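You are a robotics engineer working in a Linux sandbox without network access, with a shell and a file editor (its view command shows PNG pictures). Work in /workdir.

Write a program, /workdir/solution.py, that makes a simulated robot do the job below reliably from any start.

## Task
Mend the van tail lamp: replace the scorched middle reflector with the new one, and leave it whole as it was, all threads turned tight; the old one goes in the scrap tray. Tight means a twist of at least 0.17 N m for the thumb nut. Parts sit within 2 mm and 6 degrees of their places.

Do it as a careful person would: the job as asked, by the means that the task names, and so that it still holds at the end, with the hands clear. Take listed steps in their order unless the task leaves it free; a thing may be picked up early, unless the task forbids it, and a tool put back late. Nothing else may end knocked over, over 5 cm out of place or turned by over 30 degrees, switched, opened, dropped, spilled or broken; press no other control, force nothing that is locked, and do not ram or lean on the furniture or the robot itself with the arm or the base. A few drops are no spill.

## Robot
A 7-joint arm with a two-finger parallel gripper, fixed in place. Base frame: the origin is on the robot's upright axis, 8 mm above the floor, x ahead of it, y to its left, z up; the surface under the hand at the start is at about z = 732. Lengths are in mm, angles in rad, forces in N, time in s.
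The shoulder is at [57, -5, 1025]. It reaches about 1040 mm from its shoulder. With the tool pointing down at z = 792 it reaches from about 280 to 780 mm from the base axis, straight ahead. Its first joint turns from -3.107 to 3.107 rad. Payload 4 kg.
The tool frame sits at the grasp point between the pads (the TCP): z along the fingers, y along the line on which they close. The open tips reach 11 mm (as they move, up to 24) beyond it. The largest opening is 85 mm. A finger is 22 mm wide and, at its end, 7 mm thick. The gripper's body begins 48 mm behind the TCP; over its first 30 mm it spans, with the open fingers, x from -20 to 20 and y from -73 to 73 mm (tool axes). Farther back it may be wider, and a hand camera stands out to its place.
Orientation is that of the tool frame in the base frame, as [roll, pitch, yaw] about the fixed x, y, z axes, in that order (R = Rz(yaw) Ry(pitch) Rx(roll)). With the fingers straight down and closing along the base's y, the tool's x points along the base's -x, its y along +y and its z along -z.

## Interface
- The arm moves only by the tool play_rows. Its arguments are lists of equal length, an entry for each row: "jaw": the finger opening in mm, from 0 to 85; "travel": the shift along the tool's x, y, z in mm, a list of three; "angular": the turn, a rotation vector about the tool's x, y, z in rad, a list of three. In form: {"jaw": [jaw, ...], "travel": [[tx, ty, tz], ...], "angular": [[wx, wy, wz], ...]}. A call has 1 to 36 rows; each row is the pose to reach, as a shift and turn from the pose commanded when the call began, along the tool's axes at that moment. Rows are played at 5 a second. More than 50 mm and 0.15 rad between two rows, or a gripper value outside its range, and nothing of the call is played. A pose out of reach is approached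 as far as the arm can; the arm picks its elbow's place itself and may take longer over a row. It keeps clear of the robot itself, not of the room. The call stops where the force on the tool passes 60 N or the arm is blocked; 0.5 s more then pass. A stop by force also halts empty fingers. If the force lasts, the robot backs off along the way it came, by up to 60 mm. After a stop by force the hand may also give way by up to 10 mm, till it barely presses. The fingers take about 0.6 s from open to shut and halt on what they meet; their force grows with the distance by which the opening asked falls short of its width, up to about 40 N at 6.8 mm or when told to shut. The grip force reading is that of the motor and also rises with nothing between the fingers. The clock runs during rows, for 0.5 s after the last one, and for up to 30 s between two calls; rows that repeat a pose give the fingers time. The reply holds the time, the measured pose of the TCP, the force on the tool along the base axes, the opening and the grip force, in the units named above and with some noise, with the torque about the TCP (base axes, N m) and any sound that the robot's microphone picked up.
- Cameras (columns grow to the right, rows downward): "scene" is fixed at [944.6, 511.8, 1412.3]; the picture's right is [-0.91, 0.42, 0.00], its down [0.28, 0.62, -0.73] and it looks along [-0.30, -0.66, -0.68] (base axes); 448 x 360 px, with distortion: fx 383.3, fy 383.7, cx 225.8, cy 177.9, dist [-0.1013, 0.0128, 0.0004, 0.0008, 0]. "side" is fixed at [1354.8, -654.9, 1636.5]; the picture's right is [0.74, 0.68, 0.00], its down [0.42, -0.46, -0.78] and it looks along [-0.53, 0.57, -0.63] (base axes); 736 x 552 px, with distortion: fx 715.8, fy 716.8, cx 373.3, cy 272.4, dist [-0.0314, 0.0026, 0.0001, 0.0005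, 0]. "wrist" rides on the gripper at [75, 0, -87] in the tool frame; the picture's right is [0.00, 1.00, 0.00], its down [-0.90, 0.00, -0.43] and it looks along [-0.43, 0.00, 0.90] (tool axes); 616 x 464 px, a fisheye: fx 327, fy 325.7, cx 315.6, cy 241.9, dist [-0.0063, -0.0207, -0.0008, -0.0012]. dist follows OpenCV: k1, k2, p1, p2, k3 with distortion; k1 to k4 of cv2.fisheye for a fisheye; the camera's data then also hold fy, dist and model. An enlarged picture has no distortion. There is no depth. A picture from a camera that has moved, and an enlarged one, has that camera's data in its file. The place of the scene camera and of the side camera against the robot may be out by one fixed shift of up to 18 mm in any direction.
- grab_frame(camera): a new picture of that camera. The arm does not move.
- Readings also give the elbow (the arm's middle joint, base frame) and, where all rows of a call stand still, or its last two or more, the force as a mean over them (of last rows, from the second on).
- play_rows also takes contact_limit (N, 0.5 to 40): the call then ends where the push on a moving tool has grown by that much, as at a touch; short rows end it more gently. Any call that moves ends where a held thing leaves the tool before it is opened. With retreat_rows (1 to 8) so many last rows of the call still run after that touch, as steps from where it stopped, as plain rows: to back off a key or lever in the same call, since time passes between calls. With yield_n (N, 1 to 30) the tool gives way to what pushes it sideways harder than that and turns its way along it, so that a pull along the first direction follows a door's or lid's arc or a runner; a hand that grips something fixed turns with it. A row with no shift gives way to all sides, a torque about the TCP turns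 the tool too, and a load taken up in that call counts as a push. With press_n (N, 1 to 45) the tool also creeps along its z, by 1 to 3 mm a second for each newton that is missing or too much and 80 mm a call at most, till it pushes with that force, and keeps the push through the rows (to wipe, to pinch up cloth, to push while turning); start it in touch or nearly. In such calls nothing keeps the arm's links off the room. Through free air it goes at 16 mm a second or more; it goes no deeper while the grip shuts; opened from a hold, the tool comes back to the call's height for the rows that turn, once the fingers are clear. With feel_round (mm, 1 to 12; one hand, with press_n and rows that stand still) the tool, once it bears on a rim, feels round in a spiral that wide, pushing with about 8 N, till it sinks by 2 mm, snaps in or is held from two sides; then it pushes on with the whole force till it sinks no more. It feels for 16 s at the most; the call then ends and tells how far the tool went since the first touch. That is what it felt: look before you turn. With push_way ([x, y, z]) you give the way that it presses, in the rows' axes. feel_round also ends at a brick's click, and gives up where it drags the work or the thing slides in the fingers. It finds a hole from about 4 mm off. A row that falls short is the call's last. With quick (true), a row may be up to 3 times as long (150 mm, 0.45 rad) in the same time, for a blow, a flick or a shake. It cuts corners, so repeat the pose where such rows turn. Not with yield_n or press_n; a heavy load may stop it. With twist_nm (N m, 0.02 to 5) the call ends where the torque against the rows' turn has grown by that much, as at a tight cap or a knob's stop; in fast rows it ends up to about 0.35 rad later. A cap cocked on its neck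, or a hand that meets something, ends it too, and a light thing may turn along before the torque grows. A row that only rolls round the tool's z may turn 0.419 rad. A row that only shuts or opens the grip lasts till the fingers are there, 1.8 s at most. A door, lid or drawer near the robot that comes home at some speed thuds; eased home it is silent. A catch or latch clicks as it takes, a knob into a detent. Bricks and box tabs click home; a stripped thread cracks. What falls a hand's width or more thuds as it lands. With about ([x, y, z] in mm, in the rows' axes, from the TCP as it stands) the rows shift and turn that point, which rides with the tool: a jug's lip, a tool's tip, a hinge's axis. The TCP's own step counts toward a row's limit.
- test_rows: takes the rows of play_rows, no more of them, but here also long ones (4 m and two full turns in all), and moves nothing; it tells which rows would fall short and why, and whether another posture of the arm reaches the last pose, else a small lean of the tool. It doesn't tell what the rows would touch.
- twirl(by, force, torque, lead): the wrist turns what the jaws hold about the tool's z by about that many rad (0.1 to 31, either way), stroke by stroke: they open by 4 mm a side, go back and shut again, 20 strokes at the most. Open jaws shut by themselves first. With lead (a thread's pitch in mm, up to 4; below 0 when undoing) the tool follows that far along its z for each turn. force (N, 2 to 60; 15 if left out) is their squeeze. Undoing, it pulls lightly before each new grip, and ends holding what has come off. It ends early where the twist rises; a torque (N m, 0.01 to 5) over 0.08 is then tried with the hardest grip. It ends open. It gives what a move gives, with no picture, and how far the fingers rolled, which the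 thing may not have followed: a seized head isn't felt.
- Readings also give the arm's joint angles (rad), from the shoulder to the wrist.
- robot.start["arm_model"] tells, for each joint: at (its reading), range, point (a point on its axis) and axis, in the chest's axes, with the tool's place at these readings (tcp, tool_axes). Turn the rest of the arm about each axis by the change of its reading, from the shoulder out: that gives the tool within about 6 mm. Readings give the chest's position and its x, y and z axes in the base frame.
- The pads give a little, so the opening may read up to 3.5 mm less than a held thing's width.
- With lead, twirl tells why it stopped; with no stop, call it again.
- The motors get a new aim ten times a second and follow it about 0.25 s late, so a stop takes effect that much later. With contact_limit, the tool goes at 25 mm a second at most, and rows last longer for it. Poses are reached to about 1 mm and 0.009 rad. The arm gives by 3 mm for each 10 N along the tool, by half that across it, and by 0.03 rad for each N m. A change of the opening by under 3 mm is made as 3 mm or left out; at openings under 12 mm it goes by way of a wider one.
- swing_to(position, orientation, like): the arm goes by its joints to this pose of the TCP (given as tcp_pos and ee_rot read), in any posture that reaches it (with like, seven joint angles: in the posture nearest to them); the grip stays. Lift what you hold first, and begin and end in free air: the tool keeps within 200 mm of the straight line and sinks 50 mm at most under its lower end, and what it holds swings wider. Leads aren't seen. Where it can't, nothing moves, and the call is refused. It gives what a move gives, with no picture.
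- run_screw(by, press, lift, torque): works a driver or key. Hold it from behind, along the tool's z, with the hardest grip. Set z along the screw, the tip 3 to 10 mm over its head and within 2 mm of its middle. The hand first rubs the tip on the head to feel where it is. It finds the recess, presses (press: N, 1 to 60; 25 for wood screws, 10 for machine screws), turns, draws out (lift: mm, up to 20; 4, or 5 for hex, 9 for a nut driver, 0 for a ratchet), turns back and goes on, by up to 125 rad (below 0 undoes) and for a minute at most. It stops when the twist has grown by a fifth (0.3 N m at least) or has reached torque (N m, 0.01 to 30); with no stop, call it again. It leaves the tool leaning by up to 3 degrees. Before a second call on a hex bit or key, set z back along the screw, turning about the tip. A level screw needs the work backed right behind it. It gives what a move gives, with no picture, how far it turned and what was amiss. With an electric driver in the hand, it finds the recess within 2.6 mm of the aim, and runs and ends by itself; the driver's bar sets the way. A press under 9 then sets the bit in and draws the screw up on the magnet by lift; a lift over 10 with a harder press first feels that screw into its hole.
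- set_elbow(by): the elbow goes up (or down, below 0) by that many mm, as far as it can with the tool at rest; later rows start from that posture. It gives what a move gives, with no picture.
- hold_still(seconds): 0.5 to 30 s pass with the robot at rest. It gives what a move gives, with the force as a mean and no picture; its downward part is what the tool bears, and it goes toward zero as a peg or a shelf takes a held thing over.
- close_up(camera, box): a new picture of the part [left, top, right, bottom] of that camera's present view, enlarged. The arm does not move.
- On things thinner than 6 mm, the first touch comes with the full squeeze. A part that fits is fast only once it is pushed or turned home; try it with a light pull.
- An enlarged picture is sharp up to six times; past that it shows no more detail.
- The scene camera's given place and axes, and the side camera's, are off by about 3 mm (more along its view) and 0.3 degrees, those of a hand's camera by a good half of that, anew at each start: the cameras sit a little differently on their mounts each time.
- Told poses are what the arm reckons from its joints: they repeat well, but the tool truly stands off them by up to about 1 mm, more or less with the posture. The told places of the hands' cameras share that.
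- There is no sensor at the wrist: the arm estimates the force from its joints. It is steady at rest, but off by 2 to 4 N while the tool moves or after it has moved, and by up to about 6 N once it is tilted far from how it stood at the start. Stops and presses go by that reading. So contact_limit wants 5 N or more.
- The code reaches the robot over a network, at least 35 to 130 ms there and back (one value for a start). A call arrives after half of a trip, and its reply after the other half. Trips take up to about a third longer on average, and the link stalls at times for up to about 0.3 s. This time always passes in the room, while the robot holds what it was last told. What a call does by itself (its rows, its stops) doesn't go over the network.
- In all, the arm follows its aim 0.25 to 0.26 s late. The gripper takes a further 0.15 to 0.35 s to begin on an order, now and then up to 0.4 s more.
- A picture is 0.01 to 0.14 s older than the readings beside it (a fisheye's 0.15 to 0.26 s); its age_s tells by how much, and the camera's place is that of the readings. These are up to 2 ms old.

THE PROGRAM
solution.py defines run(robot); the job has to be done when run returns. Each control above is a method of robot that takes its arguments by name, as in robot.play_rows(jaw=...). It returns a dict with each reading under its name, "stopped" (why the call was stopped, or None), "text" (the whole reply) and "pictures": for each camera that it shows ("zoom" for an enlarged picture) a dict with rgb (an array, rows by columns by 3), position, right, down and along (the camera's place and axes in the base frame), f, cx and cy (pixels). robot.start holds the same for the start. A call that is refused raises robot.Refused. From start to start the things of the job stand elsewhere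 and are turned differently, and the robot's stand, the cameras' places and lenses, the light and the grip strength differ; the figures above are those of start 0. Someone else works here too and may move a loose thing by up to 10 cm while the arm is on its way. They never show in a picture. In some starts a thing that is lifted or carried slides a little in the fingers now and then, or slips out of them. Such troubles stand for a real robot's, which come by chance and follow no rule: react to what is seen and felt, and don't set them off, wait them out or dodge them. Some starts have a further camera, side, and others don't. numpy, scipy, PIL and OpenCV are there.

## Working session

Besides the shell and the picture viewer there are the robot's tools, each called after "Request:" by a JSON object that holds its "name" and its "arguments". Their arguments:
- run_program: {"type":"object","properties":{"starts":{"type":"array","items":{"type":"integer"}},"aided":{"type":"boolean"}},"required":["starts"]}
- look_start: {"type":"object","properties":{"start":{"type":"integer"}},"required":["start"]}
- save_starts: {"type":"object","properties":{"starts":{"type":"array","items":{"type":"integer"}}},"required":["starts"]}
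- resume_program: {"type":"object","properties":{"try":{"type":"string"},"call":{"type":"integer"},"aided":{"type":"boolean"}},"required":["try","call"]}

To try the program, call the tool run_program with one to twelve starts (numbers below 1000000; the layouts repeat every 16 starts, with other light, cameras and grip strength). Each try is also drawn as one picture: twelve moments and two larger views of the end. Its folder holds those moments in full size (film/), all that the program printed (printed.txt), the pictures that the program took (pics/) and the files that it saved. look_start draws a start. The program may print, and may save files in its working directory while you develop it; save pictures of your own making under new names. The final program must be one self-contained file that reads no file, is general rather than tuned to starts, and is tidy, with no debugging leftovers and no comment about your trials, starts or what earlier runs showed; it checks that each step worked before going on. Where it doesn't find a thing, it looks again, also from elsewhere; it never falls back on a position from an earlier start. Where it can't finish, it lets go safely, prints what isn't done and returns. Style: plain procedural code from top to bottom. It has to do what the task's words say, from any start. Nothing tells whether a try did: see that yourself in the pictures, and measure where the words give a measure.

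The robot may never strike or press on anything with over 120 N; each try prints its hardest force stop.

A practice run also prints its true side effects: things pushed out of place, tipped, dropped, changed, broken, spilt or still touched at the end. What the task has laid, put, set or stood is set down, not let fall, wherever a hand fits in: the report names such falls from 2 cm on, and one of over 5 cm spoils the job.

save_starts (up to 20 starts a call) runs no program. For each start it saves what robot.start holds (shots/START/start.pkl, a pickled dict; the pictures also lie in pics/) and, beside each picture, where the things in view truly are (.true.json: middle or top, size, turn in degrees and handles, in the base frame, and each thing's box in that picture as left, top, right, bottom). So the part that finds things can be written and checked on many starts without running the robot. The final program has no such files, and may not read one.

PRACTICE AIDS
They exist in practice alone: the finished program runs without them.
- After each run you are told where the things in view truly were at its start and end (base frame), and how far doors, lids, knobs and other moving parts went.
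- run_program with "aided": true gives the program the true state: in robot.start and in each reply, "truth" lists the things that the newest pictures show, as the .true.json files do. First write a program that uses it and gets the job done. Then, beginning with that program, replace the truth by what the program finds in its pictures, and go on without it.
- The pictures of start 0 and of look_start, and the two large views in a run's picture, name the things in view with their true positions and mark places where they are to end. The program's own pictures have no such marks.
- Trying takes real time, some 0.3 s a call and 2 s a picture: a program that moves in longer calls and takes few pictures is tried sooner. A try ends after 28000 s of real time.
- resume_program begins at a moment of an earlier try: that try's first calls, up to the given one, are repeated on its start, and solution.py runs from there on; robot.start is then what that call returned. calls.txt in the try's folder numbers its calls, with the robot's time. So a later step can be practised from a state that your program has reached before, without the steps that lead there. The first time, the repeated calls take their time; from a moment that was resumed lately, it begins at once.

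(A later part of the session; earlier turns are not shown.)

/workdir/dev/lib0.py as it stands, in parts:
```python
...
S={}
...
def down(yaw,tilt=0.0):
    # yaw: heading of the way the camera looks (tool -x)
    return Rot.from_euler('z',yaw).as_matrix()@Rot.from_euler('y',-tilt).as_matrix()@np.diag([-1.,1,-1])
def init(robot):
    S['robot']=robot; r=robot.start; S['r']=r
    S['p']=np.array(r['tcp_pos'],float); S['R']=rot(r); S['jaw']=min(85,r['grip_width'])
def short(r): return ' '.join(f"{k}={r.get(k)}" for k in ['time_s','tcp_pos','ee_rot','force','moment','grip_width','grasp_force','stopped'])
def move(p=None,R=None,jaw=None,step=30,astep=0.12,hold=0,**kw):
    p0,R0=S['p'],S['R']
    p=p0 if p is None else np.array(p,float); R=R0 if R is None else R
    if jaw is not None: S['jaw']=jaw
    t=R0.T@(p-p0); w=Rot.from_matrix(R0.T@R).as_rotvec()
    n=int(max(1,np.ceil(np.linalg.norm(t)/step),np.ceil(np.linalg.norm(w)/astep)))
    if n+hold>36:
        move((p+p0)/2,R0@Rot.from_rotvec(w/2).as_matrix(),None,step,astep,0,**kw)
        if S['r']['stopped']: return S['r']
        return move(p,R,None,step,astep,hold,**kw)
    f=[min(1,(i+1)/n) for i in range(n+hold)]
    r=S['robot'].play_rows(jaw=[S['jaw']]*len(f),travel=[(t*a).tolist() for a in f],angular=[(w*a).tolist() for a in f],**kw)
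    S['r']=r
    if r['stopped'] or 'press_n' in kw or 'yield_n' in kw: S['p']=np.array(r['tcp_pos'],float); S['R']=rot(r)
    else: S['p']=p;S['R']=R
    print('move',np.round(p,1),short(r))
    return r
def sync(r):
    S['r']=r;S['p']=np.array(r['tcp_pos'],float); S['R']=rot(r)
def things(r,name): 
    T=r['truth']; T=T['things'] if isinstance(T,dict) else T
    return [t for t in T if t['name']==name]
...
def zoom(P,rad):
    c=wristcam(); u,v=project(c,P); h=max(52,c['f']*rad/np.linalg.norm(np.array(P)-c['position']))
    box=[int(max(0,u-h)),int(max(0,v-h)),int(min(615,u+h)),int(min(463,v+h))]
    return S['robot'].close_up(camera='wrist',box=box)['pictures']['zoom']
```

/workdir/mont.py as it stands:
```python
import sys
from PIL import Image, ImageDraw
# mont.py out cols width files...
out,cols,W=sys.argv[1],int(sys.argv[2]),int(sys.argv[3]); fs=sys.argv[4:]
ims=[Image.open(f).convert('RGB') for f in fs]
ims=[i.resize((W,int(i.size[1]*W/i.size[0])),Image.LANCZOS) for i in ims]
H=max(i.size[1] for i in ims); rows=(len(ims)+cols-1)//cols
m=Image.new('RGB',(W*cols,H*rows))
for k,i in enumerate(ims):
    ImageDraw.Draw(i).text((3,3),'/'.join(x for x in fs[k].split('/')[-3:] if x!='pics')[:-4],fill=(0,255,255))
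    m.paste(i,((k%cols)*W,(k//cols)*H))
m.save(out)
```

View /workdir/pics/m.png

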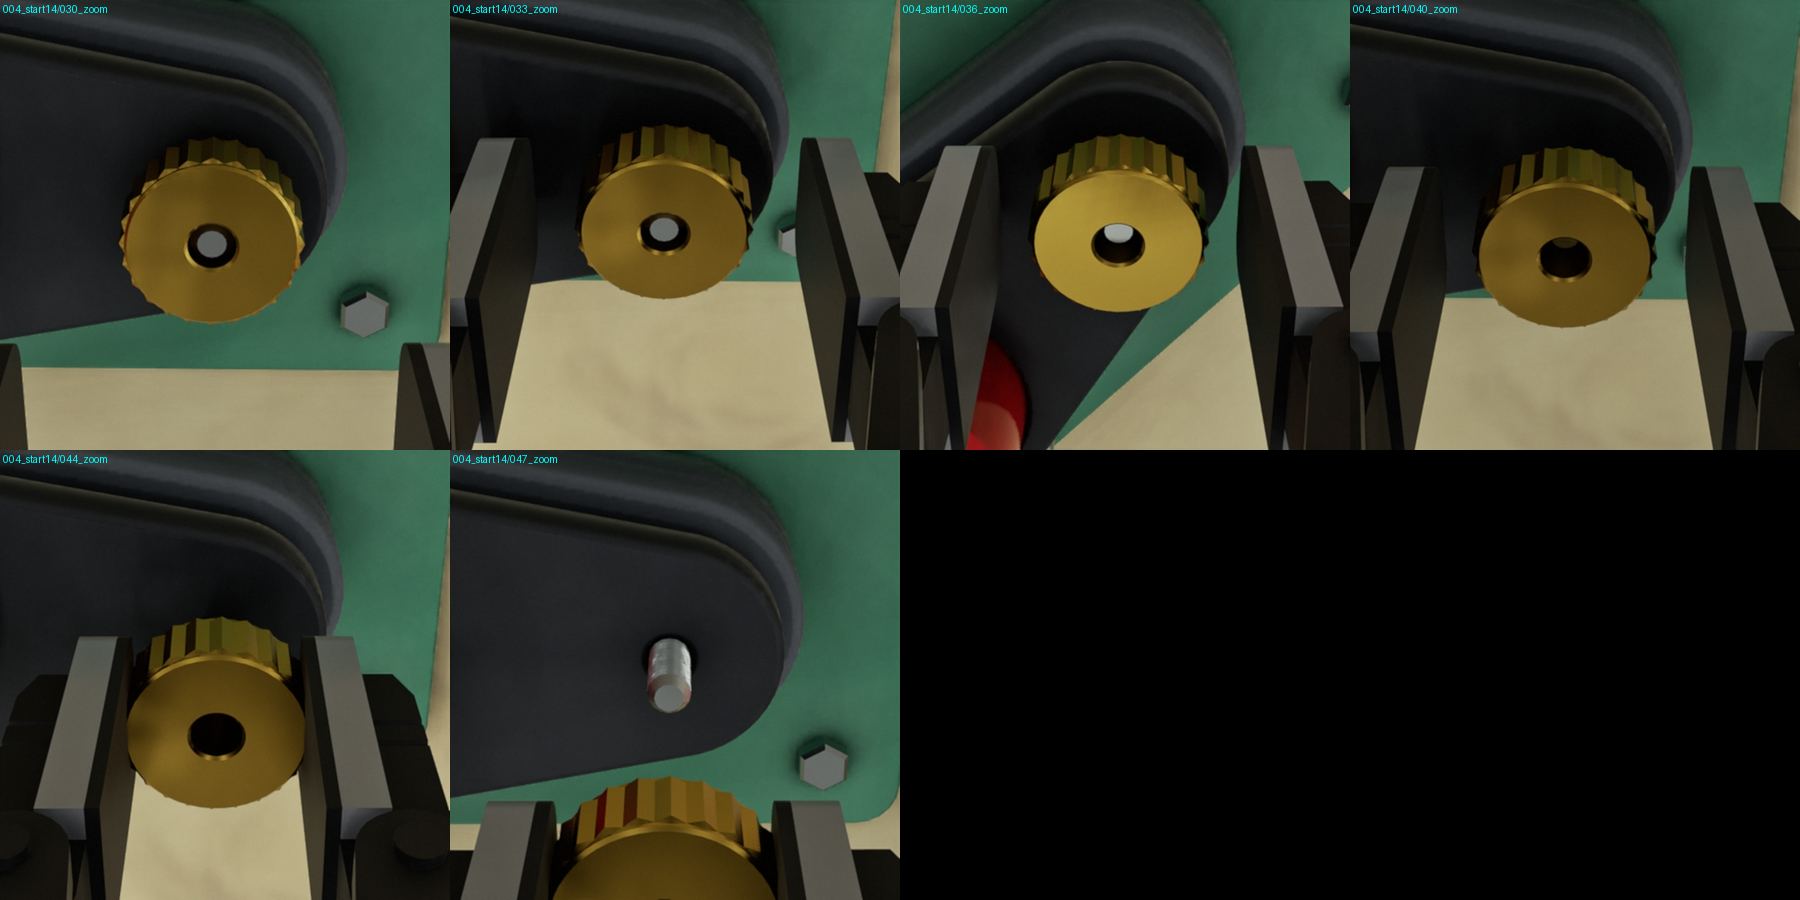

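```bash
cd /workdir; python3 - <<'E'
s=open('dev/lib0.py').read()
s=s.replace("    print('move',np.round(p,1),short(r))","    log('move',np.round(p,1),short(r))")
s=s.replace("""def short(r): return ' '.join(f"{k}={r.get(k)}" for k in ['time_s','tcp_pos','ee_rot','force','moment','grip_width','grasp_force','stopped'])""",
"""def short(r): return ' '.join(f"{n}{r.get(k)}".replace(' ','') for n,k in zip(['t','p','r','F','M','w','g'],['time_s','tcp_pos','ee_rot','force','moment','grip_width','grasp_force']))+f" j7={r['joint angles'][6]} el={r['elbow'][2]:.0f} "+(r['stopped'] or '')[:90]
def log(*a): print(*a,file=open('log.txt','a'))
def tip(w): return 23.7-13*(57.15-np.sqrt(57.15**2-(w/2-4.9)**2))/14.11""")
open('dev/lib0.py','w').write(s)
E
cat >> dev/lib0.py <<'E'
def roll(a,dz=0,jaw=None,step=0.41,**kw):
    # a: counterclockwise seen from above
    R=S['R']@Rot.from_rotvec([0,0,-a]).as_matrix()
    if jaw is not None: S['jaw']=jaw
    n=int(np.ceil(abs(a)/step))
    r=S['robot'].play_rows(jaw=[S['jaw']]*n,travel=[[0,0,-dz*(i+1)/n] for i in range(n)],angular=[[0,0,-a*(i+1)/n] for i in range(n)],**kw)
    S['r']=r
    if r['stopped'] or 'press_n' in kw: sync(r)
    else: S['R']=R;S['p']=S['p']-R[:,2]*dz
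    log('roll',round(a,2),short(r)); return r
def tru(*names):
    r=S['robot'].grab_frame(camera='wrist'); T=r['truth']
    for t in T:
        if any(n in t['name'] for n in names): log('  truth',t)
    return r
E
cat > dev/e1.py <<'E'
def run(robot):
    init(robot)
    T=748.5
    nuts=[np.array(t['centre']) for t in things(robot.start,'thumb nut')]
    for i,n in enumerate(nuts):
        move([n[0],n[1],T+120],down(0),jaw=36)
        roll(-2.8-S['r']['joint angles'][6])
        move([n[0],n[1],T+70],step=15)
        tot=0
        for k in range(10):
            move(jaw=0)
            a=2.85-S['r']['joint angles'][6]
            roll(a,dz=a/6.283 if i==0 else 0); tot+=a
            if i==1: move(S['p']+[0,0,a/6.283])
            if tot>30:
                p=S['p'].copy()
                r=move(p+[0,0,6],step=2,contact_limit=8)
                log('tot',tot)
                if not r['stopped']: break
                move(p)
            move(jaw=33)
            roll(-a)
        move([n[0],n[1],T+120],step=10)
        yaw=np.arctan2(-S['R'][1,0],-S['R'][0,0]); log('yaw',yaw)
        roll(-(yaw%(2*np.pi)) if yaw%(2*np.pi)<5.5 else -yaw)
        move([580,30+50*i,T+120],down(0))
        move([580,30+50*i,T+35]); move([580,30+50*i,T+20],step=2,contact_limit=6)
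        move(jaw=40); move([580,30+50*i,T+120]); tru('nut')
    c=np.array([671,-136,0.])
    move(c+[0,0,T+120],down(np.radians(-91)),jaw=80)
    move(c+[0,0,T+35+tip(58)],step=15); move(jaw=0)
    zoom(c+[0,0,T+40],50)
    move(S['p']+[0,0,50],step=4,contact_limit=15)
    tru('bezel','lens')
    move([480,-100,S['p'][2]]); move([480,-100,T+30]); move([480,-100,T+10],step=2,contact_limit=6)
    move(jaw=75); move([480,-100,T+120]); tru('bezel')
    move(c+[0,0,T+120],jaw=65); zoom(c+[0,0,T+40],50)
    move(c+[0,0,T+42+tip(47)],step=15); move(jaw=0);zoom(c+[0,0,T+40],50)
    move(S['p']+[0,0,50],step=4,contact_limit=15); tru('lens','hood')
    move([570,-130,S['p'][2]]); move([570,-130,T+42]); move([570,-130,T+20],step=2,contact_limit=6)
    move(jaw=65); move([570,-130,T+120]); zoom([570,-130,T+15],40)
    move(c+[0,0,T+110],jaw=40); zoom(c+[0,0,T+40],35); tru('bulb','hood')
    move(c+[0,0,T+45+tip(25)],step=15); move(jaw=20);zoom(c+[0,0,T+40],35)
    move(S['p']+[0,0,50],step=4,contact_limit=15); tru('bulb','hood')
    move([570,-50,S['p'][2]]); move([570,-50,T+46]); move([570,-50,T+25],step=2,contact_limit=6)
    move(jaw=40); move([570,-50,T+100]); zoom([570,-50,T+15],30)
    move(c+[0,0,T+100],jaw=40); zoom(c+[0,0,T+40],30); tru('bulb','hood')
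    move(c+[0,0,T+70],jaw=60); zoom(c+[0,0,T+40],30)
    move(c+[0,0,T+100],jaw=40)
E
cat dev/lib0.py dev/e1.py > solution.py
```

```text
(no output)
```

Request:
{"name": "run_program", "arguments": {"starts": [14], "aided": true}}

```text
start 14: the program ran to its end; ended at 279 s after 132 calls; force stops 0; side effects: none; picture: runs/005_start14/film.png
truly, at the start (base frame, mm): reflector middle [544.0, -253.0, 759.0], turned -9.0 degrees; amber bulb hood middle [671.0, -136.0, 795.0], turned -91.0 degrees; lamp lens middle [672.0, -76.0, 797.0], turned -91.0 degrees; lamp lens middle [671.0, -136.0, 797.0], turned -91.0 degrees; lamp lens middle [670.0, -196.0, 797.0], turned -91.0 degrees; lamp bezel middle [671.0, -136.0, 788.0], turned -91.0 degrees; thumb nut middle [672.0, -14.0, 800.0], turned -91.0 degrees; thumb nut middle [670.0, -258.0, 800.0], turned -91.0 degrees; scorched middle reflector middle [671.0, -136.0, 781.0], turned -91.0 degrees; lamp scrap top [724.0, 133.0, 752.0], turned -91.0 degrees
truly, at the end (base frame, mm): reflector middle [544.0, -253.0, 759.0], turned -9.0 degrees; amber bulb hood middle [671.0, -135.0, 795.0], turned -98.0 degrees; lamp lens middle [672.0, -76.0, 797.0], turned -91.0 degrees; lamp lens middle [671.0, -135.0, 797.0], turned -101.0 degrees; lamp lens middle [671.0, -195.0, 797.0], turned -168.0 degrees; lamp bezel middle [671.0, -135.0, 788.0], turned -91.0 degrees; thumb nut middle [581.0, 30.0, 755.0], turned -104.0 degrees; thumb nut middle [670.0, -258.0, 804.0], turned 85.0 degrees; scorched middle reflector middle [671.0, -136.0, 781.0], turned -100.0 degrees; lamp scrap top [724.0, 133.0, 752.0], turned -91.0 degrees; scrap tray middle [724.0, 133.0, 763.0], turned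 -91.0 degrees; leaflet middle [970.0, -116.0, 881.0], turned -78.0 degrees; bulb holder middle [728.0, -387.0, 756.0], turned -91.0 degrees
```

```bash
cd /workdir; D=$(ls -d runs/* | tail -1); ls $D; wc $D/log.txt; sed -n '1,8p;24,40p' $D/log.txt | cut -c1-200;  python3 mont.py pics/m.png 4 450 $D/pics/*zoom.png
```

```text
calls.txt
film
film.png
log.txt
pics
printed.txt
solution.py
  139  1953 18997 runs/005_start14/log.txt
move [672.  -14.  868.5] t2.6 p[672.5,-14.5,868.4] r[3.142,-0.002,-3.141] F[-0.7,-0.2,2.1] M[0.0,-0.02,-0.03] w36.5 g0.0 j7=-2.848 el=1281 
roll 0.05 t3.4 p[671.6,-14.3,868.4] r[3.14,0.0,-3.093] F[-0.6,0.0,1.1] M[0.07,0.0,-0.04] w36.5 g0.0 j7=-2.801 el=1283 
move [672.  -14.  818.5] t4.8 p[671.3,-14.2,818.0] r[3.14,-0.002,-3.093] F[0.4,0.0,0.5] M[0.06,0.15,0.13] w36.5 g0.0 j7=-2.779 el=1263 
move [672.  -14.  818.5] t6.1 p[672.2,-14.1,818.3] r[3.14,-0.002,-3.093] F[0.3,0.8,0.5] M[-0.02,0.23,-0.03] w24.0 g45.6 j7=-2.779 el=1263 
roll 5.63 t11.8 p[672.7,-14.0,819.3] r[-3.141,0.002,2.54] F[-0.5,0.9,1.3] M[-0.03,0.04,-0.12] w24.0 g46.1 j7=2.047 el=1205 
move [672.  -14.  819.4] t13.0 p[672.7,-14.0,819.3] r[-3.141,0.002,2.538] F[-0.7,0.5,1.8] M[-0.1,0.0,-0.14] w32.6 g0.1 j7=2.046 el=1205 
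roll -5.63 t18.4 p[672.2,-14.4,819.1] r[-3.14,-0.005,-3.096] F[0.2,-1.4,1.1] M[0.38,0.14,-0.07] w32.6 g0.1 j7=-2.461 el=1161 
move [672.  -14.  819.4] t19.8 p[671.8,-14.2,818.7] r[-3.136,0.002,-3.094] F[0.0,0.2,1.6] M[0.16,0.06,-0.11] w23.7 g45.2 j7=-2.452 el=1162 
move [672.  -14.  822.8] t71.0 p[672.1,-14.1,822.6] r[-3.138,0.003,-3.095] F[0.6,-0.9,2.6] M[0.14,0.12,-0.06] w24.0 g45.7 j7=-2.449 el=1160 
roll 5.3 t76.2 p[672.3,-13.9,823.7] r[3.14,0.002,2.208] F[1.2,1.0,0.7] M[0.2,0.0,-0.14] w24.0 g45.5 j7=1.679 el=1190 
move [672.  -14.  829.6] t77.7 p[672.3,-13.9,823.7] r[-3.141,0.002,2.206] F[-0.2,-0.1,0.1] M[0.25,-0.04,-0.11] w24.0 g45.4 j7=1.681 el=1191 stopped in row 3: the force on the tool changed by as much a
tot 32.203
move [672.  -14.  823.6] t78.5 p[672.2,-13.9,823.7] r[3.14,0.002,2.206] F[3.1,0.3,0.5] M[0.25,-0.02,-0.11] w24.0 g46.0 j7=1.679 el=1191 
move [672.  -14.  823.6] t79.5 p[671.9,-15.1,823.8] r[3.14,0.002,2.206] F[0.7,0.1,0.7] M[0.19,0.16,-0.11] w32.3 g0.0 j7=1.679 el=1191 
roll -5.3 t84.5 p[671.5,-14.4,823.6] r[-3.138,0.004,-3.096] F[-0.4,-0.5,1.0] M[0.04,0.05,0.08] w32.6 g0.0 j7=-2.496 el=1189 
move [672.  -14.  823.6] t85.7 p[671.8,-14.2,823.3] r[-3.138,0.002,-3.094] F[-0.5,-1.2,0.6] M[0.11,0.04,0.08] w23.7 g45.4 j7=-2.494 el=1189 
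roll 5.34 t90.8 p[672.1,-13.6,824.2] r[3.138,0.002,2.258] F[0.4,2.1,-0.5] M[0.27,-0.1,-0.17] w23.7 g46.2 j7=1.803 el=1220 
move [672.  -14.  830.5] t92.3 p[672.1,-13.6,824.2] r[3.138,0.0,2.258] F[0.4,1.8,-0.7] M[0.2,-0.06,-0.13] w23.7 g46.3 j7=1.806 el=1220 stopped in row 3: the force on the tool changed by as much as was
tot 37.547000000000004
move [672.  -14.  824.5] t93.0 p[672.1,-13.6,824.2] r[3.14,0.0,2.257] F[0.4,2.0,-0.7] M[0.2,-0.06,-0.16] w23.7 g46.2 j7=1.806 el=1220 
move [672.  -14.  824.5] t94.2 p[671.3,-14.7,824.7] r[3.14,0.0,2.248] F[0.1,-1.5,-0.1] M[0.34,0.0,-0.1] w33.3 g0.0 j7=1.799 el=1221 
roll -5.34 t99.3 p[671.6,-14.3,825.1] r[-3.136,0.0,-3.095] F[0.3,-1.0,0.6] M[0.17,0.06,-0.13] w33.3 g0.0 j7=-2.508 el=1194 
move [672.  -14.  824.5] t100.7 p[671.0,-14.1,824.8] r[-3.138,-0.002,-3.093] F[-0.2,0.6,1.8] M[0.35,-0.01,-0.1] w23.0 g46.0 j7=-2.505 el=1195 
roll 5.36 t105.8 p[671.5,-13.7,826.1] r[3.14,0.0,2.265] F[1.6,4.2,1.1] M[-0.15,0.13,-0.11] w23.0 g45.9 j7=1.754 el=1199 
move [672.  -14.  831.3] t107.0 p[670.9,-15.6,831.8] r[3.14,0.0,2.262] F[0.8,1.6,1.5] M[-0.09,0.18,-0.14] w23.0 g45.6 j7=1.756 el=1202 
```

```bash
cd /workdir; D=$(ls -d runs/* | tail -1); sed -n '41,100p' $D/log.txt | grep -v truth | sed -e 's/ p\[[^]]*\]//' -e 's/ r\[[^]]*\]//' -e 's/the force on the tool changed.*/F/' | cut -c1-200
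```

```text
tot 42.902
move [672.  -14.  868.5] t108.3 F[0.0,-0.6,0.5] M[0.18,-0.01,-0.19] w23.0 g46.2 j7=1.782 el=1220 
yaw -0.8725927245733694
roll -5.41 t113.4 F[0.6,-0.4,0.8] M[0.08,0.21,-0.03] w23.0 g46.1 j7=-2.534 el=1184 
move [580.   30.  868.5] t114.8 F[-0.6,0.0,0.4] M[0.17,-0.11,-0.06] w23.0 g45.6 j7=-2.403 el=1217 
move [580.   30.  783.5] t116.0 F[0.1,-0.2,0.7] M[0.0,0.18,-0.06] w23.0 g46.0 j7=-2.34 el=1171 
move [580.   30.  768.5] t118.2 F[0.2,0.1,2.4] M[0.05,0.09,0.14] w23.0 g45.9 j7=-2.337 el=1167 stopped in row 8: F
move [579.8  29.7 774.9] t119.4 F[0.5,0.4,2.2] M[0.02,0.11,0.13] w40.3 g0.0 j7=-2.337 el=1167 
move [580.   30.  868.5] t120.8 F[-0.8,-0.4,-0.4] M[0.0,-0.05,-0.09] w40.3 g0.1 j7=-2.407 el=1220 
move [ 670.  -258.   868.5] t123.7 F[-0.3,0.7,0.6] M[-0.13,0.02,0.06] w36.5 g0.0 j7=-2.32 el=1168 
roll -0.48 t124.7 F[0.1,0.3,1.7] M[0.03,-0.01,-0.06] w36.5 g0.1 j7=-2.789 el=1158 
move [ 670.  -258.   818.5] t126.1 F[0.4,0.4,2.4] M[-0.11,0.2,0.02] w36.5 g0.0 j7=-2.754 el=1135 
move [ 670.  -258.   818.5] t127.3 F[1.1,1.4,2.7] M[0.07,0.12,-0.02] w24.0 g46.0 j7=-2.761 el=1135 
roll 5.61 t132.9 F[0.5,2.4,3.9] M[-0.03,-0.08,-0.09] w24.0 g45.4 j7=2.018 el=1178 
move [ 670.  -258.   819.4] t133.7 F[1.1,3.1,3.1] M[-0.03,-0.01,-0.09] w24.0 g45.6 j7=2.018 el=1177 
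move [ 670.  -258.   819.4] t134.9 F[0.8,1.1,2.0] M[-0.14,0.15,-0.07] w32.6 g0.0 j7=2.014 el=1178 
roll -5.61 t140.5 F[-0.6,-0.1,2.4] M[-0.03,-0.04,-0.1] w32.6 g0.2 j7=-2.756 el=1130 
move [ 670.  -258.   819.4] t141.7 F[-0.5,-0.5,2.2] M[0.01,-0.01,-0.08] w23.7 g45.6 j7=-2.754 el=1131 
roll 5.6 t147.3 F[0.2,0.8,4.4] M[-0.04,-0.16,-0.07] w23.0 g45.8 j7=2.035 el=1188 
move [ 670.  -258.   820.3] t148.1 F[0.1,0.8,3.3] M[-0.06,-0.22,-0.07] w23.0 g45.8 j7=2.035 el=1188 
move [ 670.  -258.   820.3] t149.1 F[-1.0,0.8,1.5] M[0.0,-0.05,-0.04] w33.3 g0.1 j7=2.042 el=1186 
roll -5.6 t154.7 F[-1.1,-1.2,1.7] M[0.17,-0.14,-0.24] w33.3 g0.1 j7=-2.773 el=1147 
move [ 670.  -258.   820.3] t155.9 F[-0.1,-0.3,2.5] M[0.36,-0.1,-0.18] w23.7 g45.9 j7=-2.77 el=1148 
roll 5.62 t161.5 F[-0.3,-0.3,3.0] M[0.0,-0.27,-0.06] w23.7 g46.1 j7=2.053 el=1187 
move [ 670.  -258.   821.2] t162.3 F[-0.6,-0.3,1.3] M[0.02,-0.28,-0.04] w23.7 g45.6 j7=2.053 el=1187 
move [ 670.  -258.   821.2] t163.4 F[0.4,-0.1,1.6] M[0.03,0.06,-0.04] w33.3 g0.0 j7=2.049 el=1188 
roll -5.62 t169.1 F[-0.4,-1.1,0.8] M[0.23,-0.02,-0.07] w33.3 g0.0 j7=-2.775 el=1148 
move [ 670.  -258.   821.2] t170.3 F[-0.3,-0.9,1.4] M[0.27,-0.02,-0.08] w24.0 g45.5 j7=-2.775 el=1149 
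roll 5.62 t175.9 F[1.6,2.3,4.4] M[-0.1,-0.12,-0.14] w24.0 g45.9 j7=2.049 el=1184 
move [ 670.  -258.   822.1] t176.7 F[1.4,2.7,2.6] M[-0.09,-0.16,-0.1] w24.0 g46.3 j7=2.049 el=1184 
move [ 670.  -258.   822.1] t177.7 F[1.1,1.2,1.6] M[-0.21,0.28,-0.09] w32.6 g0.0 j7=2.051 el=1184 
roll -5.62 t183.3 F[0.1,-1.1,0.5] M[0.23,0.11,-0.02] w32.6 g0.0 j7=-2.749 el=1132 
move [ 670.  -258.   822.1] t184.4 F[0.6,-0.1,0.8] M[0.18,0.16,0.01] w23.7 g45.6 j7=-2.749 el=1133 
roll 5.6 t190.1 F[-0.5,-0.9,3.3] M[0.17,-0.18,-0.11] w23.7 g46.0 j7=2.026 el=1188 
move [ 670. -258.  823.] t190.8 F[-0.9,-0.9,2.3] M[0.21,-0.22,-0.11] w23.7 g45.8 j7=2.025 el=1188 
move [ 670. -258.  823.] t192.0 F[0.0,-0.8,1.3] M[0.17,0.03,-0.11] w33.6 g0.0 j7=2.025 el=1188 
roll -5.6 t197.7 F[-0.1,-1.0,0.0] M[0.12,0.07,-0.14] w33.6 g0.0 j7=-2.773 el=1149 
move [ 670. -258.  823.] t199.1 F[0.2,-0.5,-0.6] M[0.14,0.1,-0.13] w23.0 g45.5 j7=-2.772 el=1150 
roll 5.62 t204.7 F[1.0,1.5,3.4] M[0.04,-0.15,-0.1] w23.0 g46.0 j7=2.046 el=1185 
move [ 670.  -258.   823.9] t205.5 F[0.9,1.6,3.8] M[0.04,-0.12,-0.08] w23.0 g46.0 j7=2.046 el=1184 
move [ 670.  -258.   829.9] t206.7 F[2.5,0.1,-5.9] M[0.03,-0.2,-0.09] w23.0 g45.6 j7=2.044 el=1184 
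tot 33.681
move [ 670.  -258.   868.5] t208.5 F[3.1,-1.5,-1.9] M[0.14,-0.25,-0.2] w23.0 g46.1 j7=2.072 el=1181 stopped in row 4: the arm was blocked; the commanded pose is now the measured one
yaw -1.1465926535897932
roll -5.14 t213.8 F[0.6,-4.8,-0.7] M[0.28,-0.04,-0.05] w23.0 g46.2 j7=-2.356 el=1172 
move [580.   80.  868.5] t215.3 F[-1.0,-4.2,5.4] M[0.49,0.09,0.04] w0.0 g36.6 j7=-2.346 el=1202 stopped in row 5: the arm was blocked; the commanded pose is now the measured one
move [580.   80.  783.5] t218.3 F[-1.1,-0.6,1.6] M[0.12,-0.11,-0.01] w0.0 g36.9 j7=-2.719 el=1217 
move [580.   80.  768.5] t220.3 F[-2.1,0.8,2.5] M[-0.02,-0.11,0.01] w0.0 g37.1 j7=-2.712 el=1213 stopped in row 7: F
move [579.6  85.5 772.9] t221.7 F[-0.6,-0.8,4.9] M[0.22,0.03,-0.17] w40.0 g0.0 j7=-2.712 el=1215 
move [580.   80.  868.5] t223.1 F[-0.4,0.0,0.3] M[-0.01,-0.01,-0.24] w40.0 g0.0 j7=-2.768 el=1264 
move [ 671.  -136.   868.5] t225.5 F[-0.1,0.1,2.2] M[0.07,0.15,-0.09] w80.0 g0.0 j7=-3.065 el=1054 
move [ 671.  -136.   802.3] t227.1 F[-0.1,-1.3,1.9] M[0.27,0.14,0.1] w80.0 g0.0 j7=-3.053 el=1045 
move [ 671.  -136.   802.3] t228.9 F[-0.1,-1.5,1.8] M[0.27,0.11,0.09] w0.0 g36.2 j7=-3.053 el=1045 
move [ 671.  -136.   852.3] t232.2 F[1.1,0.9,0.7] M[-0.1,0.24,-0.24] w0.0 g36.2 j7=-3.063 el=1068 
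```

```bash
cd /workdir; D=$(ls -d runs/* | tail -1); sed -n '83,103p' $D/log.txt | grep -v truth | sed  -e 's/ M\[[^]]*\]//' -e 's/the force on the tool changed.*/F/' | cut -c1-150
```

```text
move [ 670.  -258.   829.9] t206.7 p[669.8,-257.7,824.9] r[-3.14,-0.002,1.999] F[2.5,0.1,-5.9] w23.0 g45.6 j7=2.044 el=1184 
tot 33.681
move [ 670.  -258.   868.5] t208.5 p[669.2,-255.9,828.6] r[-3.128,-0.028,1.995] F[3.1,-1.5,-1.9] w23.0 g46.1 j7=2.072 el=1181 stopped in row 4: the ar
yaw -1.1465926535897932
roll -5.14 t213.8 p[667.5,-258.1,828.0] r[3.121,-0.023,3.136] F[0.6,-4.8,-0.7] w23.0 g46.2 j7=-2.356 el=1172 
move [580.   80.  868.5] t215.3 p[663.7,-258.3,835.2] r[-2.974,0.072,3.1] F[-1.0,-4.2,5.4] w0.0 g36.6 j7=-2.346 el=1202 stopped in row 5: the arm was 
move [580.   80.  783.5] t218.3 p[579.9,85.1,781.3] r[-2.98,0.07,3.101] F[-1.1,-0.6,1.6] w0.0 g36.9 j7=-2.719 el=1217 
move [580.   80.  768.5] t220.3 p[579.6,85.5,772.9] r[-2.983,0.068,3.101] F[-2.1,0.8,2.5] w0.0 g37.1 j7=-2.712 el=1213 stopped in row 7: F
move [579.6  85.5 772.9] t221.7 p[580.0,85.5,774.4] r[-2.984,0.07,3.102] F[-0.6,-0.8,4.9] w40.0 g0.0 j7=-2.712 el=1215 
move [580.   80.  868.5] t223.1 p[580.0,80.5,869.2] r[-2.984,0.07,3.103] F[-0.4,0.0,0.3] w40.0 g0.0 j7=-2.768 el=1264 
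move [ 671.  -136.   868.5] t225.5 p[621.1,-17.9,867.9] r[-3.067,0.073,2.398] F[-0.1,0.1,2.2] w80.0 g0.0 j7=-3.065 el=1054 
move [ 671.  -136.   802.3] t227.1 p[621.4,-24.4,802.0] r[-3.067,0.072,2.4] F[-0.1,-1.3,1.9] w80.0 g0.0 j7=-3.053 el=1045 
move [ 671.  -136.   802.3] t228.9 p[621.5,-24.2,802.4] r[-3.068,0.073,2.4] F[-0.1,-1.5,1.8] w0.0 g36.2 j7=-3.053 el=1045 
move [ 671.  -136.   852.3] t232.2 p[621.0,-19.3,852.3] r[-3.067,0.073,2.4] F[1.1,0.9,0.7] w0.0 g36.2 j7=-3.063 el=1068 
move [ 480.  -100.   852.3] t234.3 p[467.3,-137.2,864.0] r[-3.072,0.073,2.4] F[0.8,1.5,2.3] w0.0 g37.1 j7=-2.452 el=1111 
```

View /workdir/runs/005_start14/film.png

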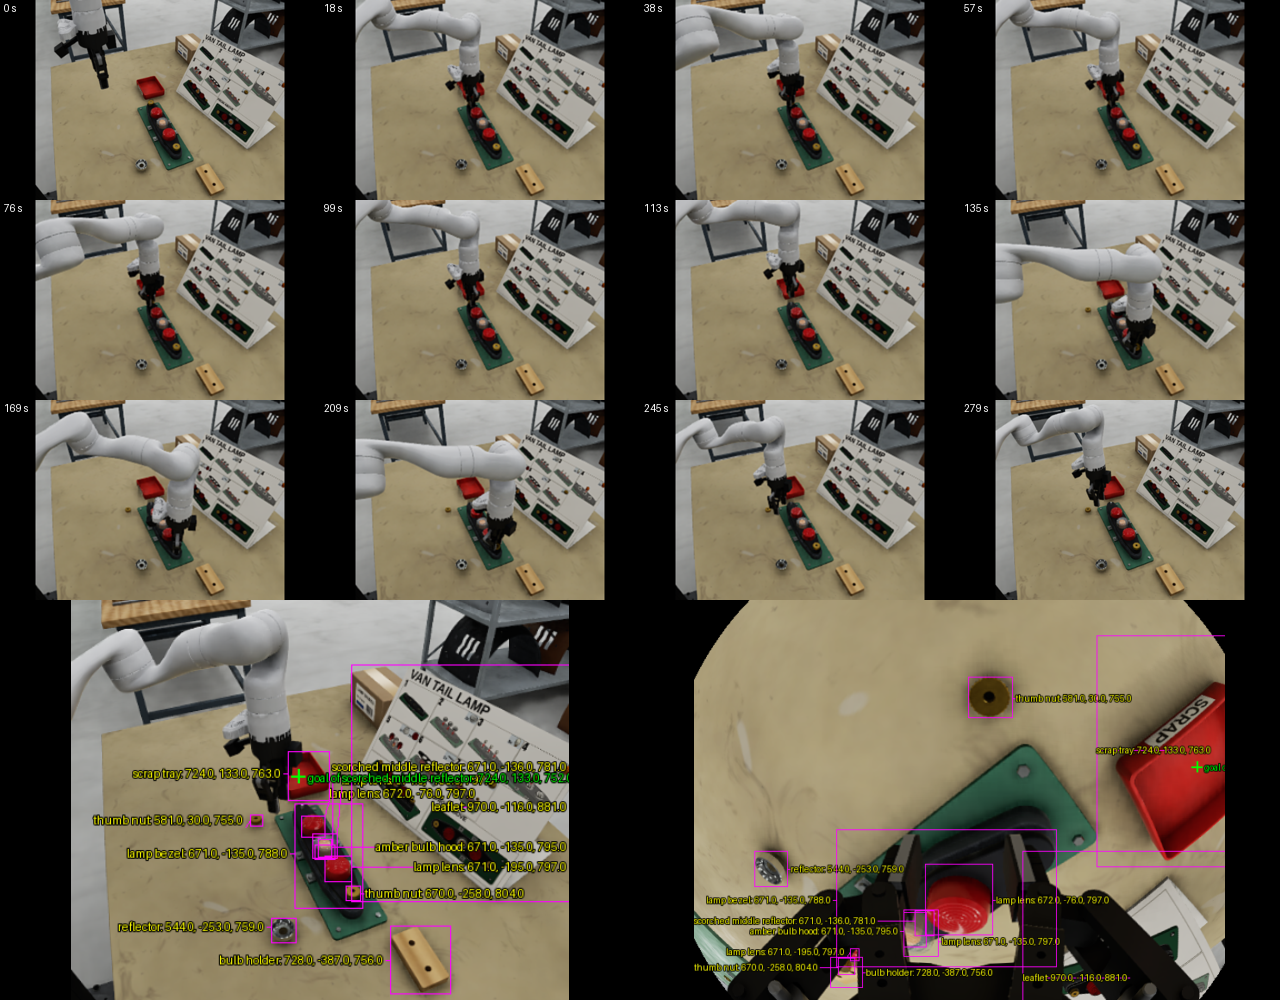

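```bash
cd /workdir; python3 - <<'E'
s=open('dev/lib0.py').read()
a=s.index('def move(');b=s.index('def sync')
s=s[:a]+'''def wrap(a): return (a+np.pi)%(2*np.pi)-np.pi
def bearing(p): return np.arctan2(p[1],p[0]-60)
def frame(h,lean=(0,0,0)): return Rot.from_rotvec(lean).as_matrix()@down(h)
def split(R):
    ax=np.cross([0,0,-1],R[:,2]);n=np.linalg.norm(ax)
    lean=ax/(n+1e-12)*np.arctan2(n,-R[2,2]); U=Rot.from_rotvec(-lean).as_matrix()@R
    return np.arctan2(-U[1,0],-U[0,0]),lean
def move(p=None,R=None,jaw=None,step=35,hold=0,**kw):
    p0,R0=S['p'],S['R']
    p=p0 if p is None else np.array(p,float); R=R0 if R is None else R
    if jaw is not None: S['jaw']=jaw
    h0,l0=split(R0);h1,l1=split(R); j=S['r']['joint angles'][6]; db=wrap(bearing(p)-bearing(p0))
    dh=wrap(h1-h0)
    if abs(dh)>0.3: dh=wrap(j+dh-db)-j+db
    n=int(max(1,np.ceil(np.linalg.norm(p-p0)/step),np.ceil((abs(dh)+np.linalg.norm(l1-l0))/0.145)))
    f=[min(1,(i+1)/n) for i in range(n+hold)]
    path=[(p0+(p-p0)*a,frame(h0+dh*a,l0+(l1-l0)*a)) for a in f]
    for k in range(0,len(path),36):
        part=path[k:k+36];q,Q=S['p'],S['R']
        r=S['robot'].play_rows(jaw=[S['jaw']]*len(part),travel=[(Q.T@(a-q)).tolist() for a,b in part],angular=[Rot.from_matrix(Q.T@b).as_rotvec().tolist() for a,b in part],**kw)
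        S['r']=r;S['p'],S['R']=part[-1]
        if r['stopped']: break
    log('move',np.round(p,1),short(r))
    if r['stopped'] and "row's line" in r['stopped']:
        d=(p-p0)/np.linalg.norm(p-p0); S['p']=p0+d*((np.array(r['tcp_pos'])-p0)@d)
    elif r['stopped'] or 'press_n' in kw or 'yield_n' in kw: sync(r)
    elif np.linalg.norm(np.array(r['tcp_pos'])-p)>8: raise RuntimeError(r['text'])
    return r
'''+s[b:]
open('dev/lib0.py','w').write(s)
E
cat >> dev/lib0.py <<'E'
def posture(p,h):
    r=S['robot'].swing_to(position=list(map(float,p)),orientation=Rot.from_matrix(down(h)).as_euler('xyz').tolist(),like=[bearing(p),0.8,0,1.1,0,1.2,wrap(h-bearing(p)-np.pi)])
    S['r']=r;S['p']=np.array(p,float);S['R']=down(h); log('swing',short(r),r['joint angles'])
E
cat > dev/e1.py <<'E'
def run(robot):
    init(robot)
    T=748.5
    nuts=[np.array(t['centre']) for t in things(robot.start,'thumb nut')]
    posture([600,-100,1000],np.pi)
    for i,n in enumerate(nuts):
        move([n[0],n[1],T+120],down(bearing(n)+np.pi),jaw=36)
        roll(-3.2); log(S['r']['joint angles'])
        move([n[0],n[1],T+70],step=15)
        tot=0
        for k in range(10):
            move(jaw=0)
            a=6.4
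            roll(a,dz=a/6.283); tot+=a; log(S['r']['joint angles'])
            if tot>36:
                p=S['p'].copy();z=S['r']['tcp_pos'][2]
                r=move(p+[0,0,5],step=2,contact_limit=8)
                log('tot',tot)
                if r['tcp_pos'][2]>z+3.5: break
                move(p)
            move(jaw=33)
            roll(-a); log(S['r']['joint angles'])
        move([n[0],n[1],T+120],step=10)
        move([580,30+50*i,T+120],down(np.pi))
        move([580,30+50*i,T+35]); move([580,30+50*i,T+20],step=2,contact_limit=6)
        move(jaw=40); move([580,30+50*i,T+120]); tru('nut','lens')
        posture([580,30+50*i,T+120],np.pi)
    c=np.array([671,-136,0.])
    move(c+[0,0,T+120],down(np.radians(-90.6)),jaw=80)
    move(c+[0,0,T+35+tip(58)],step=15); move(jaw=0)
    zoom(c+[0,0,T+40],50)
    move(S['p']+[0,0,50],step=4,contact_limit=15)
    tru('bezel','lens')
    move([480,-100,S['p'][2]]); move([480,-100,T+30]); move([480,-100,T+10],step=2,contact_limit=6)
    move(jaw=75); move([480,-100,T+120]); tru('bezel')
    move(c+[0,0,T+120],jaw=65); zoom(c+[0,0,T+40],50)
    move(c+[0,0,T+42+tip(47)],step=15); move(jaw=0);zoom(c+[0,0,T+40],50)
    move(S['p']+[0,0,50],step=4,contact_limit=15); tru('lens','hood')
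    move([570,-130,S['p'][2]]); move([570,-130,T+42]); move([570,-130,T+20],step=2,contact_limit=6)
    move(jaw=65); move([570,-130,T+120]); zoom([570,-130,T+15],40)
    move(c+[0,0,T+110],jaw=40); zoom(c+[0,0,T+40],35); tru('bulb','hood')
    move(c+[0,0,T+45+tip(25)],step=15); move(jaw=20);zoom(c+[0,0,T+40],35)
    move(S['p']+[0,0,50],step=4,contact_limit=15); tru('bulb','hood')
    move([570,-50,S['p'][2]]); move([570,-50,T+46]); move([570,-50,T+25],step=2,contact_limit=6)
    move(jaw=40); move([570,-50,T+100]); zoom([570,-50,T+15],30)
    move(c+[0,0,T+100],jaw=40); zoom(c+[0,0,T+40],30); tru('bulb','hood')
    move(c+[0,0,T+70],jaw=60); zoom(c+[0,0,T+40],30)
    move(c+[0,0,T+100],jaw=40)
E
cat dev/lib0.py dev/e1.py > solution.py
```

```text
(no output)
```

Request:
{"name": "run_program", "arguments": {"starts": [14], "aided": true}}

```text
start 14: the program ran to its end; ended at 281 s after 115 calls; force stops 0; side effects: none; picture: runs/006_start14/film.png
truly, at the start (base frame, mm): reflector middle [544.0, -253.0, 759.0], turned -9.0 degrees; amber bulb hood middle [671.0, -136.0, 795.0], turned -91.0 degrees; lamp lens middle [672.0, -76.0, 797.0], turned -91.0 degrees; lamp lens middle [671.0, -136.0, 797.0], turned -91.0 degrees; lamp lens middle [670.0, -196.0, 797.0], turned -91.0 degrees; lamp bezel middle [671.0, -136.0, 788.0], turned -91.0 degrees; thumb nut middle [672.0, -14.0, 800.0], turned -91.0 degrees; thumb nut middle [670.0, -258.0, 800.0], turned -91.0 degrees; scorched middle reflector middle [671.0, -136.0, 781.0], turned -91.0 degrees; lamp scrap top [724.0, 133.0, 752.0], turned -91.0 degrees
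truly, at the end (base frame, mm): reflector middle [544.0, -253.0, 759.0], turned -9.0 degrees; amber bulb hood middle [570.0, -50.0, 762.0], turned -91.0 degrees; lamp lens middle [672.0, -76.0, 797.0], turned -91.0 degrees; lamp lens middle [570.0, -130.0, 765.0], turned -91.0 degrees; lamp lens middle [670.0, -196.0, 797.0], turned -91.0 degrees; lamp bezel middle [480.0, -101.0, 753.0], turned -91.0 degrees; bulb middle [671.0, -136.0, 789.0], turned -91.0 degrees; thumb nut middle [581.0, 30.0, 755.0], turned 128.0 degrees; thumb nut middle [581.0, 80.0, 755.0], turned 149.0 degrees; scorched middle reflector middle [671.0, -136.0, 781.0], turned -91.0 degrees; lamp scrap top [724.0, 133.0, 752.0], turned -91.0 degrees; bulb holder middle [728.0, -387.0, 756.0], turned -91.0 degrees; scrap tray middle [724.0, 133.0, 763.0], turned -91.0 degrees; leaflet middle [970.0, -116.0, 881.0], turned -78.0 degrees
```

```bash
cd /workdir; D=$(ls -d runs/* | tail -1); grep -E '^\[|swing|^tot' $D/log.txt | head -18 | cut -c1-220; grep truth $D/log.txt | tail -12 | cut -c1-200; python3 mont.py pics/m.png 4 450 $D/pics/*zoom.png
```

```text
swing t8.7 p[600.0,-100.0,1000.4] r[3.14,-0.004,0.0] F[-0.3,-1.4,2.5] M[0.2,-0.01,-0.09] w85.1 g0.1 j7=0.133 el=1370  [-0.25, 0.613, -0.126, 1.155, 0.073, 1.374, 0.133]
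[0.464, 1.161, 1.347, 1.122, -1.103, 1.557, -2.615]
[-0.447, 1.208, -1.162, 1.115, 1.061, 1.393, 2.635]
[0.457, 1.187, 1.237, 1.173, -1.082, 1.435, -2.606]
[-0.466, 1.257, -1.272, 1.117, 1.159, 1.454, 2.601]
[0.473, 1.223, 1.319, 1.175, -1.15, 1.482, -2.588]
[-0.482, 1.346, -1.457, 1.117, 1.319, 1.567, 2.553]
[0.468, 1.208, 1.295, 1.176, -1.133, 1.468, -2.59]
[-0.466, 1.253, -1.272, 1.117, 1.155, 1.456, 2.599]
[0.473, 1.222, 1.325, 1.175, -1.155, 1.491, -2.583]
[-0.482, 1.328, -1.431, 1.117, 1.295, 1.55, 2.56]
[0.485, 1.272, 1.428, 1.169, -1.237, 1.555, -2.56]
[-0.456, 1.213, -1.194, 1.117, 1.082, 1.41, 2.625]
tot 38.4
swing t110.9 p[579.8,30.3,869.1] r[-3.138,0.0,0.002] F[-1.3,-0.7,0.8] M[0.09,-0.13,-0.1] w40.3 g0.0 j7=-0.237 el=1349  [-0.131, 0.696, -0.311, 1.491, 0.232, 0.993, -0.237]
[-0.049, 1.208, 1.278, 0.819, -1.108, 1.616, -2.775]
[-0.735, 1.333, -1.319, 0.834, 1.23, 1.546, 2.738]
[-0.017, 1.302, 1.36, 0.887, -1.23, 1.581, -2.73]
  truth {'name': 'amber bulb hood', 'centre': [671.0, -136.0, 795.0], 'size': [25.0, 25.0, 27.0], 'yaw': -91.0, 'tilt': 0, 'foot_top_z': [781.0, 808.0]}
  truth {'name': 'lamp lens', 'centre': [672.0, -76.0, 797.0], 'size': [53.0, 53.0, 33.0], 'yaw': -91.0, 'tilt': 0, 'foot_top_z': [780.0, 813.0]}
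  truth {'name': 'lamp lens', 'centre': [671.0, -136.0, 847.0], 'size': [53.0, 53.0, 33.0], 'yaw': -91.0, 'tilt': 0, 'foot_top_z': [830.0, 863.0]}
  truth {'name': 'lamp lens', 'centre': [670.0, -196.0, 797.0], 'size': [53.0, 53.0, 33.0], 'yaw': -91.0, 'tilt': 0, 'foot_top_z': [780.0, 813.0]}
  truth {'name': 'amber bulb hood', 'centre': [671.0, -136.0, 795.0], 'size': [25.0, 25.0, 27.0], 'yaw': -91.0, 'tilt': 0, 'foot_top_z': [781.0, 808.0]}
  truth {'name': 'bulb holder', 'centre': [728.0, -387.0, 756.0], 'size': [100.0, 50.0, 16.0], 'yaw': -91.0, 'tilt': 0, 'foot_top_z': [748.0, 764.0]}
  truth {'name': 'amber bulb hood', 'centre': [671.0, -136.0, 845.0], 'size': [25.0, 25.0, 27.0], 'yaw': -91.0, 'tilt': 0, 'foot_top_z': [832.0, 859.0]}
  truth {'name': 'bulb', 'centre': [671.0, -136.0, 789.0], 'size': [17.0, 17.0, 31.0], 'yaw': -91.0, 'tilt': 0, 'foot_top_z': [774.0, 805.0]}
  truth {'name': 'bulb holder', 'centre': [728.0, -387.0, 756.0], 'size': [100.0, 50.0, 16.0], 'yaw': -91.0, 'tilt': 0, 'foot_top_z': [748.0, 764.0]}
  truth {'name': 'amber bulb hood', 'centre': [570.0, -50.0, 762.0], 'size': [25.0, 25.0, 27.0], 'yaw': -91.0, 'tilt': 0, 'foot_top_z': [748.0, 775.0]}
  truth {'name': 'bulb', 'centre': [671.0, -136.0, 789.0], 'size': [17.0, 17.0, 31.0], 'yaw': -91.0, 'tilt': 0, 'foot_top_z': [774.0, 805.0]}
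  truth {'name': 'bulb holder', 'centre': [728.0, -387.0, 756.0], 'size': [100.0, 50.0, 16.0], 'yaw': -91.0, 'tilt': 0, 'foot_top_z': [748.0, 764.0]}
```

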